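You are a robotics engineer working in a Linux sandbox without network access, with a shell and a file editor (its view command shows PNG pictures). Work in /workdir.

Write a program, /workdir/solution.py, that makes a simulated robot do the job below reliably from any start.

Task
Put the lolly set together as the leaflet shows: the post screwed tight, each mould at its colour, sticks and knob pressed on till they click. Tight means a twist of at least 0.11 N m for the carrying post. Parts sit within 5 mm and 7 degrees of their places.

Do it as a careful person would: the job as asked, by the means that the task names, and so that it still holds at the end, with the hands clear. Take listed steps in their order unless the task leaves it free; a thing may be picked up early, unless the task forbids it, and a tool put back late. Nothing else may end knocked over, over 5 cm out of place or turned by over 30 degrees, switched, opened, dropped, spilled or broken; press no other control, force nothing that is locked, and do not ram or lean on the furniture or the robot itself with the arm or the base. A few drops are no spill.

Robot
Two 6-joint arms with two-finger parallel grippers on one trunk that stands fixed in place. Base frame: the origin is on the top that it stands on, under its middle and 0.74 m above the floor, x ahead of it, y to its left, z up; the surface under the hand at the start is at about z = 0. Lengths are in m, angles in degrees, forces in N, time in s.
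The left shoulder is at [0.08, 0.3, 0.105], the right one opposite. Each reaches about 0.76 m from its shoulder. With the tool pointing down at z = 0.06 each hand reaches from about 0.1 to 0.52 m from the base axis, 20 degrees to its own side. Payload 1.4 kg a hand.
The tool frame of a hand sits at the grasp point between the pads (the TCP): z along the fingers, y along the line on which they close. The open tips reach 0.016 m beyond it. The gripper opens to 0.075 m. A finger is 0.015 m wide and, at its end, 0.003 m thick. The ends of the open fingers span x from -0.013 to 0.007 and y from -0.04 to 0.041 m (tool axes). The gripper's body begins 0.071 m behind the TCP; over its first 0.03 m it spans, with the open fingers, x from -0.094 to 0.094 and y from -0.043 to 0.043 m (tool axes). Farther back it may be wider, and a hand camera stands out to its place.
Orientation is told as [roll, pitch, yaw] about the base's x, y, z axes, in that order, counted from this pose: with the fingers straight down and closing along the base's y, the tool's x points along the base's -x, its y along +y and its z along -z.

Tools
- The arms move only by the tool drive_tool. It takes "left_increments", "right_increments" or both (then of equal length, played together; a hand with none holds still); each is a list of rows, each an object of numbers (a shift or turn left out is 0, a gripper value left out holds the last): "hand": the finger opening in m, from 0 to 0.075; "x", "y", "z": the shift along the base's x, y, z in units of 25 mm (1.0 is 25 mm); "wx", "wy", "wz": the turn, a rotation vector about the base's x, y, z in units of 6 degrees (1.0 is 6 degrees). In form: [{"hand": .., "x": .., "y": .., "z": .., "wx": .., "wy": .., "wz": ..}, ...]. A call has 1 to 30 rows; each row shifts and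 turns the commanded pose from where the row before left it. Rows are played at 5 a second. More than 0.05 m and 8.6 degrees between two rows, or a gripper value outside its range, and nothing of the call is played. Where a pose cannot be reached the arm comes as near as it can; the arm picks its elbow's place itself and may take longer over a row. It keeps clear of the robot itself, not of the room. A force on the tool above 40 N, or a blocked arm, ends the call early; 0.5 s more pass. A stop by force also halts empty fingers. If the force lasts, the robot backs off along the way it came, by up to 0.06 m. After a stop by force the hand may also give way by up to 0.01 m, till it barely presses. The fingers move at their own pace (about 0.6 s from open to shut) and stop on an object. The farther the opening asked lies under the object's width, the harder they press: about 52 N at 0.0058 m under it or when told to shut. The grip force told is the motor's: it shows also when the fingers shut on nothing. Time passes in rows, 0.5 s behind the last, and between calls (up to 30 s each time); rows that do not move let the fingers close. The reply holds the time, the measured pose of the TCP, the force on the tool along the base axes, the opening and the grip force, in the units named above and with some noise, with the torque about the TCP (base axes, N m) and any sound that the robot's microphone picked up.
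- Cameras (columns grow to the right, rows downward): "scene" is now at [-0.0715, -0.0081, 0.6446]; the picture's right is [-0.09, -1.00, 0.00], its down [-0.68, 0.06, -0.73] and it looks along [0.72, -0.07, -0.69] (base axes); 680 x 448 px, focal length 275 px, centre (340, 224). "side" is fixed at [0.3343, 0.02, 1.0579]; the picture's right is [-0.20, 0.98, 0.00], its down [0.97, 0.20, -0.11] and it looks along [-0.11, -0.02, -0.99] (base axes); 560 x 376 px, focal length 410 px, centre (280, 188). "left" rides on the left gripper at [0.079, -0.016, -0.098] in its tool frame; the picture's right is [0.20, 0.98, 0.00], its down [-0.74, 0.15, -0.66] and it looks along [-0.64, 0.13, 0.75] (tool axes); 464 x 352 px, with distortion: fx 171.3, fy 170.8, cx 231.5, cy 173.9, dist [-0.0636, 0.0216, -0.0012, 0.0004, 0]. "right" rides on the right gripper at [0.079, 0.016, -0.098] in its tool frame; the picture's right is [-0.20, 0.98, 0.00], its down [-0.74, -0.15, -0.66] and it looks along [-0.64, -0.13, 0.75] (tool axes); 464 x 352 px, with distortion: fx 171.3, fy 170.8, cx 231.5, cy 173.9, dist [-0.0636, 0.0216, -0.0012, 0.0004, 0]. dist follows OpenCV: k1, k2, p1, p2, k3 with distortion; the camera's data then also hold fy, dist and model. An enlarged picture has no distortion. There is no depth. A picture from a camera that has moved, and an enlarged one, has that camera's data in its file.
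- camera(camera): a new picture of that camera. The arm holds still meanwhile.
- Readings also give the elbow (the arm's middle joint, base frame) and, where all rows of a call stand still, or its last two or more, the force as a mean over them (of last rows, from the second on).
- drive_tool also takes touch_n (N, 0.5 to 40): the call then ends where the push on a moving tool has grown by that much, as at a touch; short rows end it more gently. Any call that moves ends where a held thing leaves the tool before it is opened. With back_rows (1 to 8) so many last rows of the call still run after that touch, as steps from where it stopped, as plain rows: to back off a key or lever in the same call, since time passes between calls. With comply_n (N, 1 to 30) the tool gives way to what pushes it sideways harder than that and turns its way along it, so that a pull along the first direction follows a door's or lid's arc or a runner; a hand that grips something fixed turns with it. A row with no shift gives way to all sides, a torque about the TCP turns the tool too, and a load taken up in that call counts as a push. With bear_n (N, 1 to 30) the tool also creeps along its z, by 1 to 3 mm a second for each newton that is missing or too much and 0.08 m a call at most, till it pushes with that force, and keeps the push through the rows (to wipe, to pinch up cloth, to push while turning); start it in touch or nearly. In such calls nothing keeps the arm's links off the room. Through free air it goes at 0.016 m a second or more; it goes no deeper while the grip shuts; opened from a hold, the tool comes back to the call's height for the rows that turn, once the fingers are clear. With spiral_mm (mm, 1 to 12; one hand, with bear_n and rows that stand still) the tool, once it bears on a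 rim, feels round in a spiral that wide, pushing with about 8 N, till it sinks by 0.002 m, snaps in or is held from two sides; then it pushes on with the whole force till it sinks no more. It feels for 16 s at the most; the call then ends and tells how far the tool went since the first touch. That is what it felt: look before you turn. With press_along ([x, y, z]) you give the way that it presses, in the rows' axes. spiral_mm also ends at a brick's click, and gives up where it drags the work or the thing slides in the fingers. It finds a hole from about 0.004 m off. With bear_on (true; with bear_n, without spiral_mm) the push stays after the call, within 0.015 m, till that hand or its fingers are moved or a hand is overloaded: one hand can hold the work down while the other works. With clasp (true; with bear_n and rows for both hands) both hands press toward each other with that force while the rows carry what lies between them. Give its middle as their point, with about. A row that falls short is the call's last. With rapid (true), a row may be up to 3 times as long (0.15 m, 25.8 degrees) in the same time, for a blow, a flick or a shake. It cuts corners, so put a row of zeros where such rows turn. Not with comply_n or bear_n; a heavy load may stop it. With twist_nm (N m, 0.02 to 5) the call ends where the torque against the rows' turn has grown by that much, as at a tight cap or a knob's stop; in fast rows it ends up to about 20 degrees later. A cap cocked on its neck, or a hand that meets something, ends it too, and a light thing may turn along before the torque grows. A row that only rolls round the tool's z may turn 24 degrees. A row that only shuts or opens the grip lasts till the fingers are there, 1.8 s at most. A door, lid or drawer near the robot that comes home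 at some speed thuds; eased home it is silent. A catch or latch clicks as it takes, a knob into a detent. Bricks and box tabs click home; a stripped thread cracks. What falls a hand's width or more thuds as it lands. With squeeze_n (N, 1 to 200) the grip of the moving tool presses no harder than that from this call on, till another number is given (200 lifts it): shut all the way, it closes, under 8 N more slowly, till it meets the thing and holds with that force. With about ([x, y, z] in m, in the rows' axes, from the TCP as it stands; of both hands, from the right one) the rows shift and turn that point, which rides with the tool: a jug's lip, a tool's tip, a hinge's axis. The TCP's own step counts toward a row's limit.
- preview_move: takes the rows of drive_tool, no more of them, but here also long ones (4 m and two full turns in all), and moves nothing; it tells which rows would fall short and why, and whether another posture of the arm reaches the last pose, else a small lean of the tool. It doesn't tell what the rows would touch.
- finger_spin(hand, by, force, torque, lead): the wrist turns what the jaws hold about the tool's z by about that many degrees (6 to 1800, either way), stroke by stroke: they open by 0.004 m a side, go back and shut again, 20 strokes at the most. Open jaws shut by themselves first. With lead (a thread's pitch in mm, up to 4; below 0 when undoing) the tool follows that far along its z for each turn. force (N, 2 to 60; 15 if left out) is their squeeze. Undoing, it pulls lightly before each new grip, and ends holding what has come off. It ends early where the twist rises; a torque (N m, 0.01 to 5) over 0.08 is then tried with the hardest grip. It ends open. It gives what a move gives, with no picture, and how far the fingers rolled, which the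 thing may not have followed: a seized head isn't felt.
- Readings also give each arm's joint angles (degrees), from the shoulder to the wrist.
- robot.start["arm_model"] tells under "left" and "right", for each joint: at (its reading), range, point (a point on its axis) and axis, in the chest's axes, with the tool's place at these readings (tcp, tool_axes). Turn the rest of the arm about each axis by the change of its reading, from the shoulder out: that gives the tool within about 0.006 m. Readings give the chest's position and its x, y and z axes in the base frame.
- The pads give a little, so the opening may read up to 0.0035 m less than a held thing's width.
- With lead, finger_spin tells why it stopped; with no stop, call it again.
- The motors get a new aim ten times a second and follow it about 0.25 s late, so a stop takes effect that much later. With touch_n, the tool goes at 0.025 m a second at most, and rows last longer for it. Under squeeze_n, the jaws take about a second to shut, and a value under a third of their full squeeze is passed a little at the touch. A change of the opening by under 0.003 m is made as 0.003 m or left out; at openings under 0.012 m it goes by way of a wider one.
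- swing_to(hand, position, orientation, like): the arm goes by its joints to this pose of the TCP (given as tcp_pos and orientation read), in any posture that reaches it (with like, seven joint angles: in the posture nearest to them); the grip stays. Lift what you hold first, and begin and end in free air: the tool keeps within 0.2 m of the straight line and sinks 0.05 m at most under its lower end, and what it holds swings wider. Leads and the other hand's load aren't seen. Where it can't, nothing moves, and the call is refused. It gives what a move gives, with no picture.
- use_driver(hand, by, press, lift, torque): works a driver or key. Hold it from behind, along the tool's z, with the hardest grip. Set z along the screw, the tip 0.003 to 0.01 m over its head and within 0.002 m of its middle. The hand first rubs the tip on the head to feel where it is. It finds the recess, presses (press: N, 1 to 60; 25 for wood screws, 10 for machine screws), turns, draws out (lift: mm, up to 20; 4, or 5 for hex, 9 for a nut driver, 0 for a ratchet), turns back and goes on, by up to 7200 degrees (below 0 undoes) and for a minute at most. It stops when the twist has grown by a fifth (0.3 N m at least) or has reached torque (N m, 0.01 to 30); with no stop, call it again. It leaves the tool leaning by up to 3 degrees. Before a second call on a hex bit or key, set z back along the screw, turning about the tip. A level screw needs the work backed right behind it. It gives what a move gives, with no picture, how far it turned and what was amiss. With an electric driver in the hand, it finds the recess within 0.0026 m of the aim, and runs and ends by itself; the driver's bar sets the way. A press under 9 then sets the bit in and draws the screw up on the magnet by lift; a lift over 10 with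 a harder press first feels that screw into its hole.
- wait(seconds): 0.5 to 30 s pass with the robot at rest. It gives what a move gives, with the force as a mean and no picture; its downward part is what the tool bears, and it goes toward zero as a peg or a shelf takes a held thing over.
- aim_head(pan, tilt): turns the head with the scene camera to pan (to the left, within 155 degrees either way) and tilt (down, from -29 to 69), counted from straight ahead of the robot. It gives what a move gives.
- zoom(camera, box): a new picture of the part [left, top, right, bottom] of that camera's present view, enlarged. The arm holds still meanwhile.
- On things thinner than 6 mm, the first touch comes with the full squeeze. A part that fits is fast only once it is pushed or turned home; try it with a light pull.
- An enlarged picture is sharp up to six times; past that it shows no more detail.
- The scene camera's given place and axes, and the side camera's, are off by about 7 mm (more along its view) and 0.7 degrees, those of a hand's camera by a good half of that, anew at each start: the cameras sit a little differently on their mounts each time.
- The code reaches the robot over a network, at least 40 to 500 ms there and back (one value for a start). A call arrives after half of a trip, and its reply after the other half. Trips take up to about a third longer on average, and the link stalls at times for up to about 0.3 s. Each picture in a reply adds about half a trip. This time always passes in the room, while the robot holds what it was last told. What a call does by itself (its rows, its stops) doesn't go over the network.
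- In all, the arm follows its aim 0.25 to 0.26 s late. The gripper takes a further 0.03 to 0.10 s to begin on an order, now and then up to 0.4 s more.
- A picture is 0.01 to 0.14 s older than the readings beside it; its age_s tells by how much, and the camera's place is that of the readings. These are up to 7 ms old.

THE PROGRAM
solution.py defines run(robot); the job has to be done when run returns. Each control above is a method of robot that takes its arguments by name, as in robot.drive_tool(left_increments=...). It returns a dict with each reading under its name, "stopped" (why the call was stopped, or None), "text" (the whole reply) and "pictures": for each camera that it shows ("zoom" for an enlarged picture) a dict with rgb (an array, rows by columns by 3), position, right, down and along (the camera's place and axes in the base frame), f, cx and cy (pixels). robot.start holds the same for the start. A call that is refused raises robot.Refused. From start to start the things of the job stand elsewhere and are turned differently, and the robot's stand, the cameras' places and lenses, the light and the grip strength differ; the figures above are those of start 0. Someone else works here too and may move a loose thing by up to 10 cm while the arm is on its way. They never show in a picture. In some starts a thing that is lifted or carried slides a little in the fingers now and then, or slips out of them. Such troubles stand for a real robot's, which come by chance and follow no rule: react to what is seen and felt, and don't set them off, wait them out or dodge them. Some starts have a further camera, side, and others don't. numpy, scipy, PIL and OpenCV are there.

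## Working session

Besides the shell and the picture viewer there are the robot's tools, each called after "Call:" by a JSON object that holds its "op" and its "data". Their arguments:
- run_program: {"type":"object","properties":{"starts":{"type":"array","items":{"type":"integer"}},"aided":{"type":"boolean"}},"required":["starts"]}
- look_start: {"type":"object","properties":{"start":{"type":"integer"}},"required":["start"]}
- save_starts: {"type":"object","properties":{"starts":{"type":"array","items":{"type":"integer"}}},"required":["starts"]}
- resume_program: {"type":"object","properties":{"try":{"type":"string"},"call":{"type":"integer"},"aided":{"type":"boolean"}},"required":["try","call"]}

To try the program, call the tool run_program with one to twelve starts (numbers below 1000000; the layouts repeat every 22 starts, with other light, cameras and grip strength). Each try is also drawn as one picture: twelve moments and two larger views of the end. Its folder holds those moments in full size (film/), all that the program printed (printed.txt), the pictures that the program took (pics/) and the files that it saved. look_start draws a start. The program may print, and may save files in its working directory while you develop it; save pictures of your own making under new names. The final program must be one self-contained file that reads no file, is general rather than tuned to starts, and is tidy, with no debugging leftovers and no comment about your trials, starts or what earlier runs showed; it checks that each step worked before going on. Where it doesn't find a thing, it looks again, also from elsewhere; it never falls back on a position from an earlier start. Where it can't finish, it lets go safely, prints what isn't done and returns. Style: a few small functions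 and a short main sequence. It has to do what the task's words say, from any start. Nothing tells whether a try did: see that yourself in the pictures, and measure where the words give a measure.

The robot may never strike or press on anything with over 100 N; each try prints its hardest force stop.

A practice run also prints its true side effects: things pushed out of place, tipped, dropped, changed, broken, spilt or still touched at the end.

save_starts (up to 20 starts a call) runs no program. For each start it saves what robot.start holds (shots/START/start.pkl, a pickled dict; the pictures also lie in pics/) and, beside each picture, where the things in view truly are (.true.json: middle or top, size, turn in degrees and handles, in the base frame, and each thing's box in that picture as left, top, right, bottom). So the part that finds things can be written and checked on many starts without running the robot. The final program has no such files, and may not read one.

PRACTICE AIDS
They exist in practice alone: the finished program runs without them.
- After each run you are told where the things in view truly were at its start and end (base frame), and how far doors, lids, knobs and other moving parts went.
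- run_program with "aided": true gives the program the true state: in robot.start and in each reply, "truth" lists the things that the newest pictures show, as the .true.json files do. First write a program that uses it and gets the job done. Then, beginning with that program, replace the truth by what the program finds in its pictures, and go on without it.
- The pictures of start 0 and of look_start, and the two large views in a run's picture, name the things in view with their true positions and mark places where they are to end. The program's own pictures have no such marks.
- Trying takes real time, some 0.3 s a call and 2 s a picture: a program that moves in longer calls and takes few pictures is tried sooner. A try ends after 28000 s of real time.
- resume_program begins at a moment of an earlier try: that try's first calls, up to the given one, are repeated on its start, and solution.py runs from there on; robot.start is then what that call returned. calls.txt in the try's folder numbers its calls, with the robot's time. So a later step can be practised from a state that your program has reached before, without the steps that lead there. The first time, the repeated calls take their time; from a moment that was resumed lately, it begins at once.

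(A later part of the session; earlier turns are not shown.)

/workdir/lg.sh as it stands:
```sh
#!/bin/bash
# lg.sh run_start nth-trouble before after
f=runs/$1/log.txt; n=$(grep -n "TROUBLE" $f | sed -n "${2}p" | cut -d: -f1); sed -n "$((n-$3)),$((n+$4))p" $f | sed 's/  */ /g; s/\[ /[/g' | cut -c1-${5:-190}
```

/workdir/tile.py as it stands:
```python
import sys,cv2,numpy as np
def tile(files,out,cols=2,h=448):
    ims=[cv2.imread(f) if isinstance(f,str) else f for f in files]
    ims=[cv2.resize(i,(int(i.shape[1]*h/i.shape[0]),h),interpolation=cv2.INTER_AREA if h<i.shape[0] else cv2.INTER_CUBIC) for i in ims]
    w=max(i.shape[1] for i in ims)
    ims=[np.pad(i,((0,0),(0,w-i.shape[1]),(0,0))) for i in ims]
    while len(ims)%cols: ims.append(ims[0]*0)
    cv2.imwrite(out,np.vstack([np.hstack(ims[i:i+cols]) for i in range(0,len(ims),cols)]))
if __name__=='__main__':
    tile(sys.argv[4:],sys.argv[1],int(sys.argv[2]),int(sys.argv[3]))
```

```bash
cd /workdir; sed -n 1,9p runs/025_start35/log.txt | cut -c1-190; ls runs/025_start25/d00* runs/025_start35/d00*; python tile.py /tmp/a.png 3 330 runs/025_start25/d003* runs/025_start25/d004* runs/025_start25/d006* runs/025_start25/d014* runs/025_start35/d004* runs/025_start35/d006*
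```

```text
   2.2 #1   slid l z201 [-0.3 0.6 -0.8 | -0.2 0.8 -0.1] F[ 1.7 -0.1  1.2] M[-0.05  0.08  0.02] dq[-0.23 -0.66  0.66 -0.81 -0.3  -0.21] w75.0 push 0
   9.4 #4   slid r z204 [0.2 0.1 -1.3 | 0.4 0.6 0.2] F[2.7 0.4 1.5] M[0.06 0.04 0.01] dq[ 0.31 -0.41  0.23 -0.27  0.68  0.28] w75.0 push 0
  16.1 #9 > GET_BEARINGS 
  16.1 #9 > FREE_HAND  left:None
  16.1 #9 > FREE_HAND  right:None
  16.1 #11 fit locate 5.5s stand pic 1 share 1.00 n 516/516 moved [-0.0 -0.1 -0.3 | -0.1 0.7 0.1] vs truth [-9.3 0.3 -0.4 | -0.1 1.0 0.4]
  16.1 #14 fit locate 2.7s low rack pic 2 share 0.79 n 84/106 moved [0.6 -0.2 -0.0 | 0.0 0.1 -0.1] vs truth 
  16.1 #16 LOCATE failed tall rack 4 (317.0 -298.0 0.0 y-89.0 t0.0)
  16.1 #16 fit lost tall rack pic 4 share 0.60 n 118/196 moved [1.6 -8.9 -0.0 | -0.0 0.1 -0.2] vs truth [-4.7 -9.2 -0.0 | -0.0 0.1 -0.3]
runs/025_start25/d001_locate_3.9s_stand.jpg
runs/025_start25/d002_locate_2.3s_low_rack.jpg
runs/025_start25/d003_lost_tall_rack.jpg
runs/025_start25/d004_lost_tall_rack.jpg
runs/025_start25/d005_locate_6.7s_post.jpg
runs/025_start25/d006_locate_16.2s_knob.jpg
runs/025_start25/d007_locate_4.8s_yellow_mould.jpg
runs/025_start25/d008_locate_4.0s_orange_mould.jpg
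runs/025_start25/d009_locate_4.0s_red_mould.jpg
runs/025_start35/d001_locate_5.5s_stand.jpg
runs/025_start35/d002_locate_2.7s_low_rack.jpg
runs/025_start35/d003_lost_tall_rack.jpg
runs/025_start35/d004_lost_tall_rack.jpg
runs/025_start35/d005_locate_5.5s_post.jpg
runs/025_start35/d006_locate_15.2s_knob.jpg
runs/025_start35/d007_locate_2.7s_yellow_mould.jpg
runs/025_start35/d008_locate_3.6s_orange_mould.jpg
runs/025_start35/d009_locate_3.8s_red_mould.jpg
```

View /tmp/a.png

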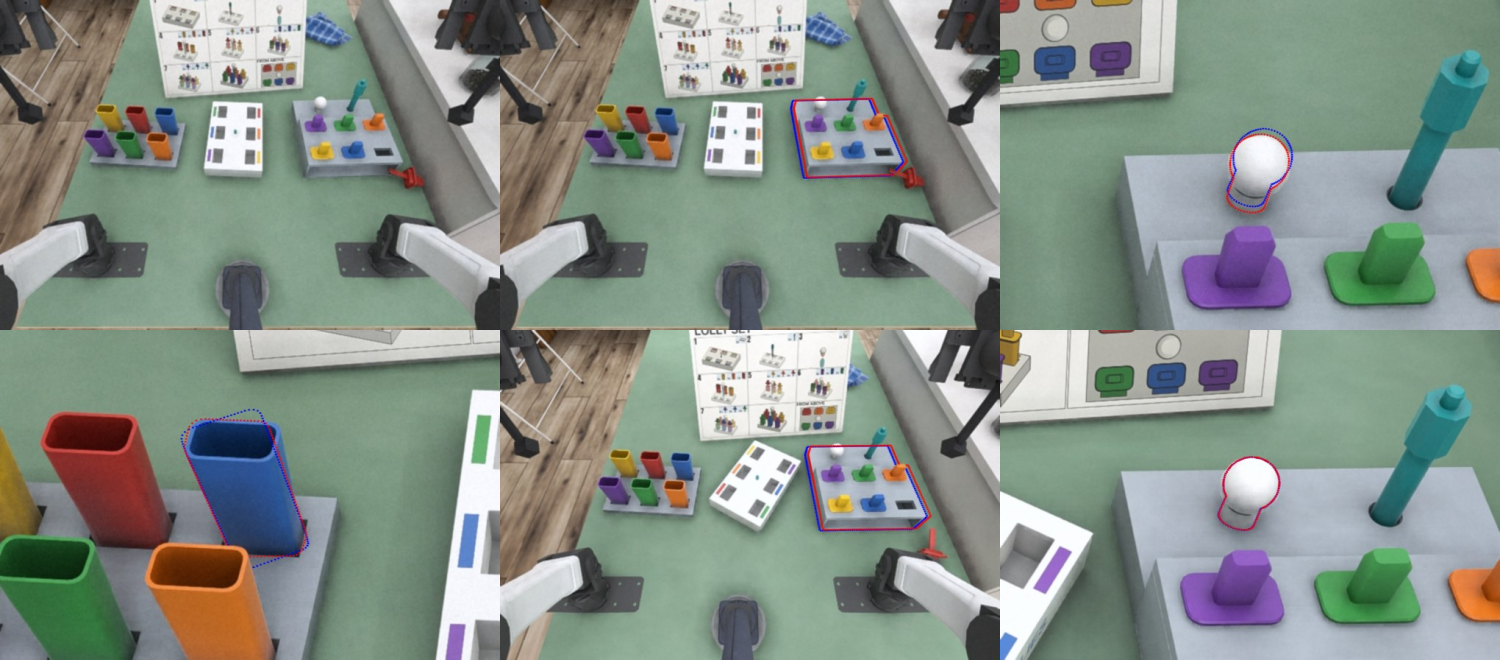

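```bash
cd /workdir; ./lg.sh 025_start27 1 5 22 170; echo; ./lg.sh 025_start33 1 10 1 200; ./lg.sh 025_start33 2 8 10 330
```

```text
1413.8 #575 > BEST_WAYSTATION red stick [right tilt84 w10 cost10.9]
1413.8 #575 < best_waystation [(136.0 153.0 17.1 y-30.0 t108.0) right tilt84 w10 cost11.0] 1.1s
1413.8 #575 > TAKE red stick right tilt84 w10 cost11.0
1425.0 #576 route r 3 0.1s [-53. -20. 130. 72. -12. -86.]
1437.2 #581 fit hand5 red stick pic 79 share 0.19 n 37/197 moved [3.3 14.7 0.8 | -0.2 -0.7 8.4] vs truth [9.4 -5.7 -8.8 | 3.5 23.5 11.9]
1437.2 #581 TROUBLE in take the red stick is not where it was
1437.2 #581 > GET_BEARINGS 
1437.2 #581 > FREE_HAND left:None
1437.2 #581 > FREE_HAND right:None
1443.7 #583 slid r z128 [-0.2 0.1 -1.9 | 0.1 0.0 0.2] F[-0.9 0.2 -1. ] M[-0.01 -0.02 0.02] dq[0.03 -0.03 -0.42 0.29 -0.01 0.25] w25.2 push 0
1443.7 #583 route r 1 0.0s [-12. -35. 100. 48. 0. 0.]
1449.3 #585 fit hand2 stand pic 80 share 0.93 n 393/422 moved [-2.7 -5.3 0.0 | 0.0 0.0 -0.4] vs truth [-6.2 -6.2 0.0 | 0.0 0.0 -0.6]
1449.3 #586 fit still=True post pic 81 share 0.57 n 72/126 moved [-0.5 0.0 -0.0 | -0.0 -0.0 0.1] vs truth [-6.7 -6.2 -0.0 | -0.1 0.0 80.8]
1449.3 #587 fit still=True blue mould pic 82 share 0.58 n 96/165 moved [0.6 0.7 -0.0 | 0.1 0.0 0.3] vs truth [-4.1 -6.4 -0.0 | 0.0 -0.1 0.3]
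1449.3 #588 fit locate 2.6s red stick pic 83 share 0.62 n 67/108 moved [-4.0 1.2 -4.1 | -10.5 -4.3 5.4] vs truth [5.9 -20.5 -9.8 | 8.2 22.7 -10.0]
1449.3 #588 seated 7 fast 7 errors [-0.28 0.12 -0.38 -2.79 0.71 1.05 0.05 0.01 0.31 -1.07 2.51 -0.05 2.01 -0.35 0.25 0.17 -16.22 -3.11 -0.37 0.26 -0.72] [-1.15 0.19 0.21 
1449.3 #588 > FETCH red stick
1449.3 #588 > BEST_STATION [red stick]
1449.3 #588 > BEST_WAYSTATION red stick [right tilt84 w10 cost10.9]
1449.3 #588 < best_waystation [(136.0 153.0 17.1 y-30.0 t108.0) right tilt84 w10 cost10.9] 1.2s
1449.3 #588 > TAKE red stick right tilt84 w10 cost10.9
1449.3 #588 route r 3 0.1s [-53. -20. 131. 72. -12. -86.]
1472.6 #593 fit hand5 red stick pic 84 share 0.04 n 8/215 moved [-0.1 -0.5 0.0 | 0.0 -0.0 -0.8] vs truth [5.8 -21.0 -9.8 | 8.4 22.7 -10.8]
1472.6 #593 TROUBLE in take the red stick is not where it was
1472.6 #593 > GET_BEARINGS 
1472.6 #593 > FREE_HAND left:None
1472.6 #593 > FREE_HAND right:None
1479.2 #595 slid r z126 [0.4 0.4 -1.9 | 0.1 0.1 0.1] F[-0.9 0.8 -1.2] M[-0.02 -0.05 0. ] dq[-0.18 -0.04 -0.41 0.36 0.01 -0.06] w25.2 push 0

1301.4 #570 fit hand1 knob pic 64 share 0.98 n 112/114 moved [-0.4 -0.5 0.6 | 0.4 0.2 0.8] vs truth [-1.4 -1.8 -0.5 | 0.5 -0.3 118.6]
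1304.2 #571 slid l z221 [0.2 -0.1 1.7 | -0.4 -0.3 -0.2] F[0. 0.5 0.2] M[0. -0.01 0.03] dq[-0.06 0.21 -0.03 0.18 -0.18 -0.23] w50.4 push 0
1307.8 #572 slid l z186 [1.1 -2.1 -1.3 | -0.0 0.1 -0.2] F[1.8 -1.6 1.9] M[0.02 0.01 -0.01] dq[0.03 -0.59 0.5 -0.01 -0.18 -0.14] w50.4 push 0
1307.8 #573 fit hand1 knob pic 65 share 0.90 n 96/107 moved [-0.0 -0.0 -0.0 | -0.0 0.1 0.2] vs truth [-1.4 -1.8 -0.5 | 0.6 -0.2 118.8]
1325.3 #579 slid l z199 [0.3 1.8 -0.9 | 0.7 0.0 0.2] F[-2.6 2.8 -6.6] M[-0.04 -0.07 -0.03] dq[-0.01 -1. -0.29 -2.23 1.04 -0.01] w31.8 push -2
1333.6 #581 slid l z199 [-0.3 -2.0 2.2 | -0.3 -0.3 -0.3] F[-0.6 1.2 -5. ] M[-0.07 -0.02 -0.07] dq[0.21 -0.71 -0.39 -1.34 -0.59 -0.16] w32.2 push -2
1337.0 #582 slid l z183 [-0.2 -1.5 16.6 | -1.2 -1.7 -0.7] F[-1.4 -0.5 2.7] M[0.39 0.06 -0.02] dq[0.33 1.11 1.49 -0.36 0.42 -0.72] w32.2 push 0
1337.0 #582 > LET_GO left:knob
1343.0 #585 slid l z220 [-0.3 -0.1 3.3 | 0.1 -0.2 -0.3] F[-1.1 2.4 -1.1] M[0. 0.02 -0.04] dq[0.09 -0.12 0.88 -0.65 0.06 -0.33] w50.1 push 0
1346.0 #587 fit hand3 knob pic 66 share 0.28 n 31/110 moved [-2.2 -4.4 -2.5 | -0.4 -0.1 -0.5] vs truth [-3.7 -4.4 11.5 | -2.2 1.2 116.0]
1346.0 #587 TROUBLE in let_go the knob is not where it was
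1346.0 #587 > GET_BEARINGS 
1606.2 #684 > FETCH red stick
1606.2 #684 > BEST_STATION [red stick]
1606.2 #684 > BEST_WAYSTATION red stick [right tilt90 w10 cost9.0 right tilt90 w10 cost9.1 right tilt90 w10 cost9.7]
1606.2 #684 < best_waystation [(173.0 -116.0 17.1 y-120.0 t108.0) right tilt90 w10 cost10.7] 2.4s
1606.2 #684 > TAKE red stick right tilt90 w10 cost10.7
1616.2 #685 route r 2 0.1s [-19. -51. 148. 68. 11. -86.]
1625.7 #689 fit hand1 red stick pic 88 share 0.80 n 160/200 moved [-3.2 3.8 -0.2 | -0.5 -1.2 -0.1] vs truth [-2.1 -1.8 -0.5 | -0.5 -1.2 0.1]
1627.2 #690 REPLY drive_tool None {'right hand out of reach, approached as far as the arm can': "row 2 (row 2: the arm would meet the robot's body; short by 0.005 m and 1.0 degrees)"}
1627.2 #690 TROUBLE in take the right arm was held up: out of reach
1627.2 #690 > GET_BEARINGS 
1627.2 #690 > FREE_HAND left:None
1627.2 #690 > FREE_HAND right:None
1633.7 #692 slid r z159 [-0.1 1.5 -5.9 | 0.3 0.6 0.3] F[-1.4 -2.3 -1.3] M[-0.01 0. 0.05] dq[-0.64 0.05 -1.2 0.4 0. -0.38] w25.3 push 0
1633.7 #692 route r 1 0.0s [-12. -35. 100. 48. 0. 0.]
1639.0 #694 fit hand1 stand pic 89 share 1.00 n 410/412 moved [-1.0 -1.0 0.0 | 0.0 0.0 -0.0] vs truth [-0.7 -0.8 0.0 | 0.0 0.0 -0.2]
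1639.0 #696 fit still=True blue mould pic 90 share 0.64 n 130/202 moved [0.9 0.7 0.0 | 0.0 -0.1 0.3] vs truth [3.7 2.0 -5.0 | 0.4 0.1 -179.5]
1639.0 #699 fit locate 3.3s low rack pic 91 share 1.00 n 75/75 moved [0.3 0.0 -0.0 | -0.0 0.0 -0.0] vs truth [22.6 -238.7 -0.0 | -0.0 0.0 -134.2]
1639.0 #699 seated 7 fast 7 errors
1639.0 #699 > FETCH red stick
```

```bash
cd /workdir; grep -n "low rack" runs/025_start33/log.txt | cut -c1-170 | head -5; grep -n -B1 -A1 "CARRY" runs/025_start33/log.txt | cut -c1-150; echo; ./lg.sh 025_start36 1 22 22 170
```

```text
7:  15.2 #14 LOCATE failed low rack 4 
8:  15.2 #14 fit lost low rack pic 3 share 0.74 n 79/107 moved [-2.7 -2.1 -0.0 | -0.0 0.0 0.9] vs truth 
420:1357.9 #596 LOCATE failed low rack 12 (310.0 195.0 0.0 y-90.0 t0.0)
421:1357.9 #596 fit lost low rack pic 71 share 0.37 n 47/127 moved [3.9 6.7 0.0 | 0.0 0.0 0.9] vs truth [4.6 18.9 0.0 | 0.0 0.0 57.0]
515:1639.0 #699 fit locate 3.3s low rack pic 91 share 1.00 n 75/75 moved [0.3 0.0 -0.0 | -0.0 0.0 -0.0] vs truth [22.6 -238.7 -0.0 | -0.0 0.0 -134.2]
395-1280.1 #564 < best_station (329.9 -28.2 0.0 y135.3 t0.0) 9.3s
396:1280.1 #564 > CARRY_STAND  (329.9 -28.2 0.0 y135.3 t0.0)
397-1280.1 #564 > LONGEST_STROKE  [(319.9 -58.2 0.0 y67.8 t0.0) (319.9 -58.2 0.0 y75.3 t0.0) (319.9 -58.2 0.0 y82.8 t0.0)]

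 805.3 #350 fit hand1 stand pic 40 share 0.99 n 223/226 moved [-0.6 0.3 -0.0 | 0.0 0.0 0.3] vs truth [18.6 0.9 -0.0 | 0.0 0.0 0.4]
 805.3 #350 > LONGEST_STROKE [(340.6 21.9 0.0 y11.4 t0.0) (340.6 21.9 0.0 y18.9 t0.0) (340.6 21.9 0.0 y26.4 t0.0)]
 805.3 #350 < longest_stroke [left tilt30 w34 cost0.0 [(340.6 21.9 0.0 y11.4 t0.0) (340.6 21.9 0.0 y18.9 t0.0) (340.6 21.9 0.0 y26.4 t0.0)]] 0.1s
 805.3 #350 > TAKE knob left tilt30 w34 cost0.0
 805.3 #350 route l 3 0.1s [-46. 8. 75. 65. 6. 8.]
 817.9 #355 fit hand1 knob pic 41 share 1.00 n 109/109 moved [1.1 -0.3 0.7 | -0.1 0.1 3.4] vs truth [19.7 0.6 -0.3 | -0.2 0.0 -64.2]
 821.0 #356 slid l z221 [-0.9 0.0 -0.4 | 0.3 -0.1 -0.0] F[0.1 1.1 -0.5] M[-0.05 0. -0.04] dq[0.24 0.01 -0.04 -0.13 0.35 0.05] w50.2 push 0
 824.6 #357 slid l z186 [-0.1 0.1 -0.8 | 0.3 0.1 -0.3] F[-0.5 -0.4 -1. ] M[-0.03 -0.03 0.03] dq[0.02 -0.22 0.15 -0.24 -0.06 -0.32] w50.2 push 0
 824.6 #358 fit hand1 knob pic 42 share 0.93 n 102/110 moved [0.0 -0.7 -0.3 | 0.1 0.0 -0.1] vs truth [19.7 -0.1 -0.6 | -0.1 0.1 -64.3]
 833.6 #361 slid l z203 [-1.5 1.1 -3.3 | 0.5 0.5 -0.0] F[-0.2 0.2 -3. ] M[0. 0.04 -0.01] dq[0.04 -0.75 -1.08 -1.45 0.1 -0.01] w31.7 push -2
 838.8 #362 slid l z203 [-1.0 1.3 -0.3 | 0.1 0.0 -0.4] F[-0.4 0. -4.5] M[-0.02 0.01 -0.03] dq[-0.03 -0.26 -1.13 -0.93 -0.43 -0.42] w31.7 push -2
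 842.2 #363 slid l z187 [0.9 0.9 9.0 | 0.2 -1.8 -0.6] F[1. -4. 7.7] M[0.89 0.12 0.12] dq[0.42 0.68 0.86 -0.31 1.26 -0.83] w31.7 push 0
 842.2 #363 > LET_GO left:knob
 848.5 #366 slid l z221 [-0.0 -0.1 0.2 | 0.1 -0.1 0.0] F[-0.3 0.8 -1.3] M[-0.02 -0.02 0. ] dq[0.08 -0.01 0.05 -0.02 0.17 0.06] w49.8 push 0
 851.5 #368 fit hand1 knob pic 43 share 0.92 n 97/106 moved [2.9 -3.6 -3.0 | 2.8 0.6 1.2] vs truth [18.8 0.5 -0.2 | 3.5 1.0 -63.6]
 851.5 #369 fit hand5 stand pic 44 share 0.65 n 200/309 moved [7.7 5.2 0.6 | 0.0 -0.1 0.9] vs truth [21.3 -0.9 -6.4 | 0.0 -0.1 -0.2]
 851.5 #369 > TAKE yellow mould left tilt45 w46 cost1.1
 851.5 #369 route l 3 0.1s [11. -13. 124. 23. 10. 9.]
 866.3 #375 fit hand1 yellow mould pic 45 share 0.77 n 113/147 moved [-3.4 -2.9 4.2 | 0.3 1.4 0.4] vs truth [19.9 0.9 -0.8 | -2.1 0.7 -179.0]
 869.2 #376 slid l z131 [-0.3 -0.0 -2.9 | -0.1 0.3 -0.0] F[0.1 0.3 0.1] M[-0.01 0.05 0.01] dq[-0.02 -0.2 -0.38 0.31 -0.04 0. ] w61.7 push 0
 873.5 #377 slid l z81 [0.2 0.4 1.0 | 0.0 -0.2 0.0] F[-0.8 -0.5 -0.4] M[-0.01 -0.04 0.01] dq[-0.06 0.17 -0.04 0.12 -0.02 -0.02] w61.7 push 0
 873.5 #378 fit hand1 yellow mould pic 46 share 0.00 n 0/76 moved [0.0 0.0 0.0 | 0.0 0.0 0.0] vs truth [19.9 0.9 -0.8 | -2.1 0.7 -179.0]
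 873.5 #378 TROUBLE in take the yellow mould is not where it was
 873.5 #378 > GET_BEARINGS 
 873.5 #378 > FREE_HAND left:None
 880.8 #380 slid l z157 [-0.6 -0.9 -5.9 | -0.1 0.5 -0.0] F[0.1 -0.4 -1.8] M[0.03 -0.09 -0.04] dq[0.14 -0.26 -0.88 0.63 0.04 0.09] w61.7 push 0
 880.8 #380 > FREE_HAND right:None
 880.8 #380 route l 1 0.0s [12. -35. 100. 48. 0. 0.]
 884.0 #382 fit hand1 stand pic 47 share 0.76 n 359/474 moved [1.0 -0.1 -0.1 | 0.4 0.2 -0.5] vs truth [22.3 -1.0 -6.4 | 0.4 0.1 -0.7]
 884.0 #383 fit still=False knob pic 48 share 0.21 n 19/91 moved [-0.5 -0.8 -0.1 | 0.0 0.0 -0.0] vs truth [21.7 7.3 -8.0 | 0.0 0.0 -66.7]
 884.0 #384 fit still=False knob pic 49 share 0.30 n 31/105 moved [0.1 0.6 0.0 | 0.0 -0.0 -0.0] vs truth [22.4 8.7 -7.9 | 0.0 0.0 -66.7]
 884.0 #385 LOCATE failed low rack 4 (359.0 270.0 0.0 y-94.0 t0.0)
 884.0 #385 fit lost low rack pic 51 share 0.78 n 73/93 moved [3.6 1.1 0.0 | -0.0 -0.0 0.1] vs truth [27.2 4.3 0.0 | -0.0 -0.0 -0.1]
 884.0 #388 LOCATE failed knob 180 (327.0 29.0 166.5 y116.0 t0.0)
 884.0 #388 fit lost knob pic 53 share 0.72 n 80/111 moved [-0.7 2.0 0.0 | 0.0 0.0 -8.2] vs truth [50.9 121.2 -139.1 | -90.2 9.6 94.9]
 884.0 #389 fit locate 1.8s yellow mould pic 54 share 0.89 n 167/188 moved [-0.5 -0.6 -0.0 | -0.0 0.0 4.7] vs truth [18.7 0.9 -0.0 | 0.0 0.0 179.4]
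 884.0 #389 > LOOK_AROUND knob
 884.0 #389 route l 1 0.0s [-18. -37. 105. 74. 4. -32.]
 897.8 #394 fit locate 2.8s knob pic 55 share 0.99 n 102/103 moved [-1.0 -2.1 7.1 | 4.0 0.5 2.6] vs truth [19.8 -0.3 -0.8 | 3.3 2.7 -62.2]
 897.8 #394 < look_around (346.6 30.2 165.8 y53.7 t4.0) 9.5s
 897.8 #394 seated 2 fast 2 errors [0.17 0.45 0.04 1.33 0.03 1.05 0.04 0.03 0.31 -1.02 -2.14 -5.9 -6.88 0.13 0.04 0.13 25.95 0.08 -1.6 0.05 -1.06] [0.55 0.12 -0.15 -0.3 1
 897.8 #394 > FETCH yellow mould
 897.8 #394 > BEST_STATION [yellow mould orange mould red mould]
 897.8 #394 > TAKE yellow mould left tilt35 w46 cost0.9
 897.8 #394 route l 1 0.0s [9. -6. 113. 38. 8. 11.]
```

```bash
cd /workdir; n=$(grep -n "INSERT  left:blue mould" runs/025_start29/log.txt | head -1 | cut -d: -f1); sed -n "$((n-12)),$((n+24))p" runs/025_start29/log.txt | sed 's/  */ /g; s/\[ /[/g' | cut -c1-175; grep -nE "TROUBLE|locate|LOCATE" runs/025_start29/log.txt | tail -32 | sed 's/  */ /g' | cut -c1-175
```

```text
1583.4 #725 > FETCH blue mould
1583.4 #725 > BEST_STATION [blue mould green mould]
1583.4 #725 > TAKE blue mould left tilt45 w46 cost2.9
1583.4 #725 route l 3 0.2s [-23. -3. 115. 28. -4. -7.]
1595.8 #730 fit hand5 blue mould pic 98 share 0.69 n 135/197 moved [-0.1 -3.3 -2.2 | -0.9 -0.3 11.3] vs truth [8.9 -1.3 -2.2 | -0.6 1.3 178.1]
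1600.8 #731 slid l z129 [-2.5 0.8 -3.0 | 0.1 0.3 -0.1] F[1.1 -0.5 -0.4] M[-0.01 0.06 0.01] dq[0.06 0.26 -0.82 0.25 -0.05 -0.03] w62.1 push 0
1604.9 #732 slid l z79 [-0.7 0.9 0.4 | -0.1 -0.1 -0.3] F[1.1 -0.4 0.1] M[0.04 0.03 0. ] dq[-0.18 0.43 -0.45 0.31 -0.34 -0.31] w62.1 push 0
1604.9 #733 fit hand1 blue mould pic 99 share 0.65 n 131/203 moved [-2.8 2.3 2.1 | 0.6 0.1 0.5] vs truth [6.1 1.1 -0.1 | -0.4 0.4 178.6]
1618.6 #738 slid l z132 [0.9 0.3 -2.1 | 0.1 0.2 -0.1] F[-0.2 0.7 -0.4] M[0.02 0.02 -0.01] dq[-0.18 -0.29 -0.11 0.31 -0.23 -0.25] w44.5 push 0
1621.4 #740 fit hand1 blue mould pic 100 share 0.80 n 122/153 moved [-0.0 -0.1 -0.0 | -0.6 1.9 0.0] vs truth [4.7 -0.2 -0.3 | 3.0 1.1 177.8]
1621.4 #740 > DELIVER left:blue mould
1621.4 #741 fit hand1 stand pic 101 share 1.00 n 352/352 moved [0.8 1.0 0.0 | -0.0 -0.0 -0.1] vs truth [4.3 0.1 0.1 | 0.0 -0.0 -0.4]
1621.4 #741 > INSERT left:blue mould
1621.4 #741 route l 3 0.1s [-28. 11. 97. 80. 47. 90.]
1636.0 #747 fit hand10 blue mould pic 102 share 0.85 n 93/110 moved [-3.5 -5.3 0.1 | -7.3 4.7 0.0] vs truth [2.1 -2.3 -0.2 | 1.3 -0.2 -1.4]
1636.0 #748 fit hand1 stand pic 103 share 0.98 n 243/248 moved [-0.3 0.0 -0.2 | 0.0 0.0 -0.0] vs truth [4.0 0.1 -0.2 | 0.0 0.0 -0.4]
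1636.0 #748 > LOWER left:blue mould (272.2 68.6 5.8 y149.6 t0.0) 0.0280 0.0060
1638.7 #749 slid l z132 [-0.9 -1.0 0.1 | -0.1 -0.1 -0.0] F[2.3 -0.9 -0.1] M[0.02 0.03 -0.03] dq[0.21 0.23 -0.26 0.37 -0.07 0.28] w44.5 push 0
1641.4 #750 slid l z117 [-1.0 -0.0 1.1 | -0.1 -0.0 0.2] F[-1.4 -0.1 -0.2] M[0.01 0. 0. ] dq[0.05 0.41 -0.26 0.19 -0.09 0.37] w44.5 push 0
1652.5 #754 > SINK left:blue mould (274.3 71.9 82.1 y58.7 t131.7) 0
1655.2 #755 slid l z111 [-0.2 -0.0 0.5 | -0.1 -0.2 -0.1] F[1.1 1.3 0.6] M[0.05 0.03 -0.01] dq[0.01 0.23 -0.15 0.12 -0.02 -0.1 ] w44.5 push 0
1658.0 #756 slid l z104 [0.6 -0.3 2.1 | -0.3 -0.4 -0.1] F[0.8 0.4 -0.6] M[0.01 0.03 0.02] dq[-0.05 0.26 0.14 -0.05 -0.09 -0.17] w44.5 push 0
1660.5 #757 slid l z99 [0.1 0.4 0.2 | -0.3 -0.3 -0.0] F[1.1 0.2 1.2] M[-0.01 0. -0.02] dq[-0.11 0.26 -0.31 0.26 -0.11 -0.19] w44.5 push 0
1663.3 #758 slid l z93 [0.8 -0.3 3.7 | -0.2 -0.4 -0.1] F[-0.6 1.2 0.6] M[0.13 -0.03 -0.03] dq[-0.02 0.33 0.46 -0.41 0. -0.11] w44.5 push 0
1665.7 #759 slid l z89 [0.5 -0.3 6.1 | -0.2 -0.6 -0.0] F[0.5 0.2 3.9] M[0.52 -0.21 -0.04] dq[0.05 0.71 0.62 -0.63 0.11 0.06] w44.5 push 0
1665.7 #759 > SINK left:blue mould (274.3 71.9 82.1 y58.7 t131.7) 2.5000
1667.8 #760 slid l z88 [1.1 -0.0 6.5 | -0.0 -1.0 -0.0] F[0.1 -1.1 6.7] M[0.58 -0.26 -0.08] dq[0.11 1.43 0.98 -0.89 -1.07 0.25] w44.5 push 2
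1669.0 #761 slid l z99 [-0.7 0.4 -1.5 | 0.1 0.2 -0.0] F[-0.3 0.7 -1. ] M[0.03 0. 0.02] dq[-0.01 -0.07 -0.27 0.1 -0.02 -0.05] w44.5 push 0
1671.8 #762 slid l z117 [-0.7 1.2 -1.7 | 0.2 0.1 -0.1] F[-0.2 1.3 -0.3] M[0.03 0.02 0. ] dq[-0.08 -0.01 -0.33 -0.02 0.14 -0.26] w44.5 push 0
1682.8 #766 > SINK left:blue mould (275.6 70.4 82.1 y58.7 t131.7) 0
1685.6 #767 slid l z110 [0.6 0.0 2.3 | -0.2 -0.4 -0.1] F[0.4 0.4 0.1] M[-0.03 -0.01 0.01] dq[-0.06 0.29 0.18 -0.13 -0. -0.16] w44.5 push 0
1688.1 #768 slid l z105 [0.0 -0.4 3.0 | -0.1 -0.2 0.2] F[2.3 -0.2 1.5] M[0.04 0.03 -0.02] dq[0.07 0.35 0.29 -0.19 0.02 0.35] w44.5 push 0
1690.7 #769 slid l z101 [-0.9 0.1 1.5 | 0.1 -0.2 -0.0] F[-0.2 0.8 -0.5] M[0.01 -0.06 0. ] dq[0.12 0.36 -0.02 -0.1 0.13 0.17] w44.5 push 0
1693.2 #770 slid l z96 [-0.3 0.0 3.5 | -0.0 -0.1 0.2] F[0.1 0.4 0. ] M[-0.03 0.02 -0.01] dq[0.03 0.44 0.29 -0.39 0.01 0.32] w44.5 push 0
1695.6 #771 slid l z92 [-0.5 0.4 3.3 | -0.1 -0.3 0.0] F[1.5 -0.5 2.6] M[0.28 -0.1 -0.07] dq[-0. 0.56 0.13 -0.36 0.07 0.01] w44.5 push 0
1698.0 #772 slid l z88 [-0.4 0.2 6.1 | 0.1 -0.5 0.1] F[1.3 0.2 3.8] M[0.45 -0.2 -0.08] dq[0.16 0.85 0.53 -0.68 0.35 0.39] w44.5 push 0
1698.0 #772 > SINK left:blue mould (275.6 70.4 82.1 y58.7 t131.7) 2.5000
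17: 14.0 #23 fit locate 3.9s red stick pic 12 share 1.00 n 98/98 moved [0.4 -0.5 -0.0 | 0.1 0.0 -0.3] vs truth [3.1 -0.0 -0.0 | 0.2 0.5 1.1]
18: 14.0 #24 fit locate 2.1s purple mould pic 13 share 0.84 n 170/202 moved [-0.5 -0.3 -0.1 | 0.3 0.0 -0.1] vs truth [4.4 0.3 -0.1 | -0.1 0.5 -179.5]
19: 14.0 #25 fit locate 4.5s blue mould pic 14 share 0.55 n 98/178 moved [-2.5 0.1 0.0 | 0.0 0.0 12.0] vs truth [8.0 2.1 0.0 | 0.0 -0.0 152.8]
20: 14.0 #26 fit locate 2.9s green mould pic 15 share 0.72 n 145/202 moved [19.7 11.8 -28.4 | -0.4 1.0 -6.5] vs truth [27.9 13.8 -33.4 | -1.5 -0.4 -174.9]
21: 14.0 #27 fit locate 5.2s purple stick pic 16 share 1.00 n 108/108 moved [0.4 -0.3 -0.0 | 0.1 0.1 -0.3] vs truth [4.0 -0.9 -0.6 | 0.2 0.6 0.3]
22: 14.0 #28 fit locate 6.7s blue stick pic 17 share 0.99 n 87/88 moved [0.3 -0.2 -0.0 | 0.1 0.0 0.5] vs truth [3.1 0.2 0.1 | 0.2 0.5 0.8]
23: 14.0 #29 fit locate 7.1s green stick pic 18 share 1.00 n 97/97 moved [0.4 -0.3 -0.0 | 0.1 0.0 -0.2] vs truth [3.9 -1.1 -0.6 | 0.2 0.5 0.6]
638:1868.8 #842 TROUBLE in lower the blue mould does not come down where it should
645:1881.6 #850 LOCATE failed low rack 4 (348.0 219.0 0.0 y-80.0 t0.0)
741:2133.4 #952 TROUBLE in lower the blue mould does not come down where it should
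749:2146.4 #960 LOCATE failed low rack 4 (347.0 219.0 0.0 y-80.0 t0.0)
845:2405.4 #1065 TROUBLE in lower the blue mould does not come down where it should
852:2419.2 #1073 LOCATE failed low rack 4 (347.0 219.0 0.0 y-80.0 t0.0)
883:2479.6 #1101 TROUBLE in take the green mould is not where it was
891:2492.4 #1109 LOCATE failed low rack 4 (347.0 219.0 0.0 y-80.0 t0.0)
893:2492.4 #1110 fit locate 1.5s green mould pic 129 share 0.78 n 158/202 moved [20.3 12.4 -29.4 | -0.3 0.9 -11.9] vs truth [28.8 14.4 -34.4 | -1.5 -0.2 -179.4]
900:2504.6 #1114 TROUBLE in take the green mould is not where it was
907:2517.7 #1122 LOCATE failed low rack 4 (347.0 219.0 0.0 y-80.0 t0.0)
909:2517.7 #1123 fit locate 1.6s green mould pic 134 share 0.64 n 94/146 moved [-3.7 -3.9 9.7 | -7.8 -7.4 -2.5] vs truth [2.8 -0.9 -0.5 | 109.0 23.8 128.9]
938:2609.6 #1161 TROUBLE in fetch the green mould has shifted in the fingers
945:2620.0 #1168 LOCATE failed low rack 4 (345.0 216.0 0.0 y-80.0 t0.0)
953:2629.0 #1172 TROUBLE in insert the green mould has shifted in the fingers
960:2640.2 #1179 LOCATE failed low rack 4 (345.0 216.0 0.0 y-80.0 t0.0)
968:2649.2 #1183 TROUBLE in insert the green mould has shifted in the fingers
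975:2660.3 #1190 LOCATE failed low rack 4 (345.0 216.0 0.0 y-80.0 t0.0)
983:2669.2 #1194 TROUBLE in insert the green mould has shifted in the fingers
990:2680.2 #1201 LOCATE failed low rack 4 (345.0 216.0 0.0 y-80.0 t0.0)
998:2689.1 #1205 TROUBLE in insert the green mould has shifted in the fingers
1005:2700.3 #1212 LOCATE failed low rack 4 (345.0 216.0 0.0 y-80.0 t0.0)
1013:2709.5 #1216 TROUBLE in insert the green mould has shifted in the fingers
1020:2720.6 #1223 LOCATE failed low rack 4 (345.0 216.0 0.0 y-80.0 t0.0)
1028:2729.6 #1227 TROUBLE in insert the green mould has shifted in the fingers
```

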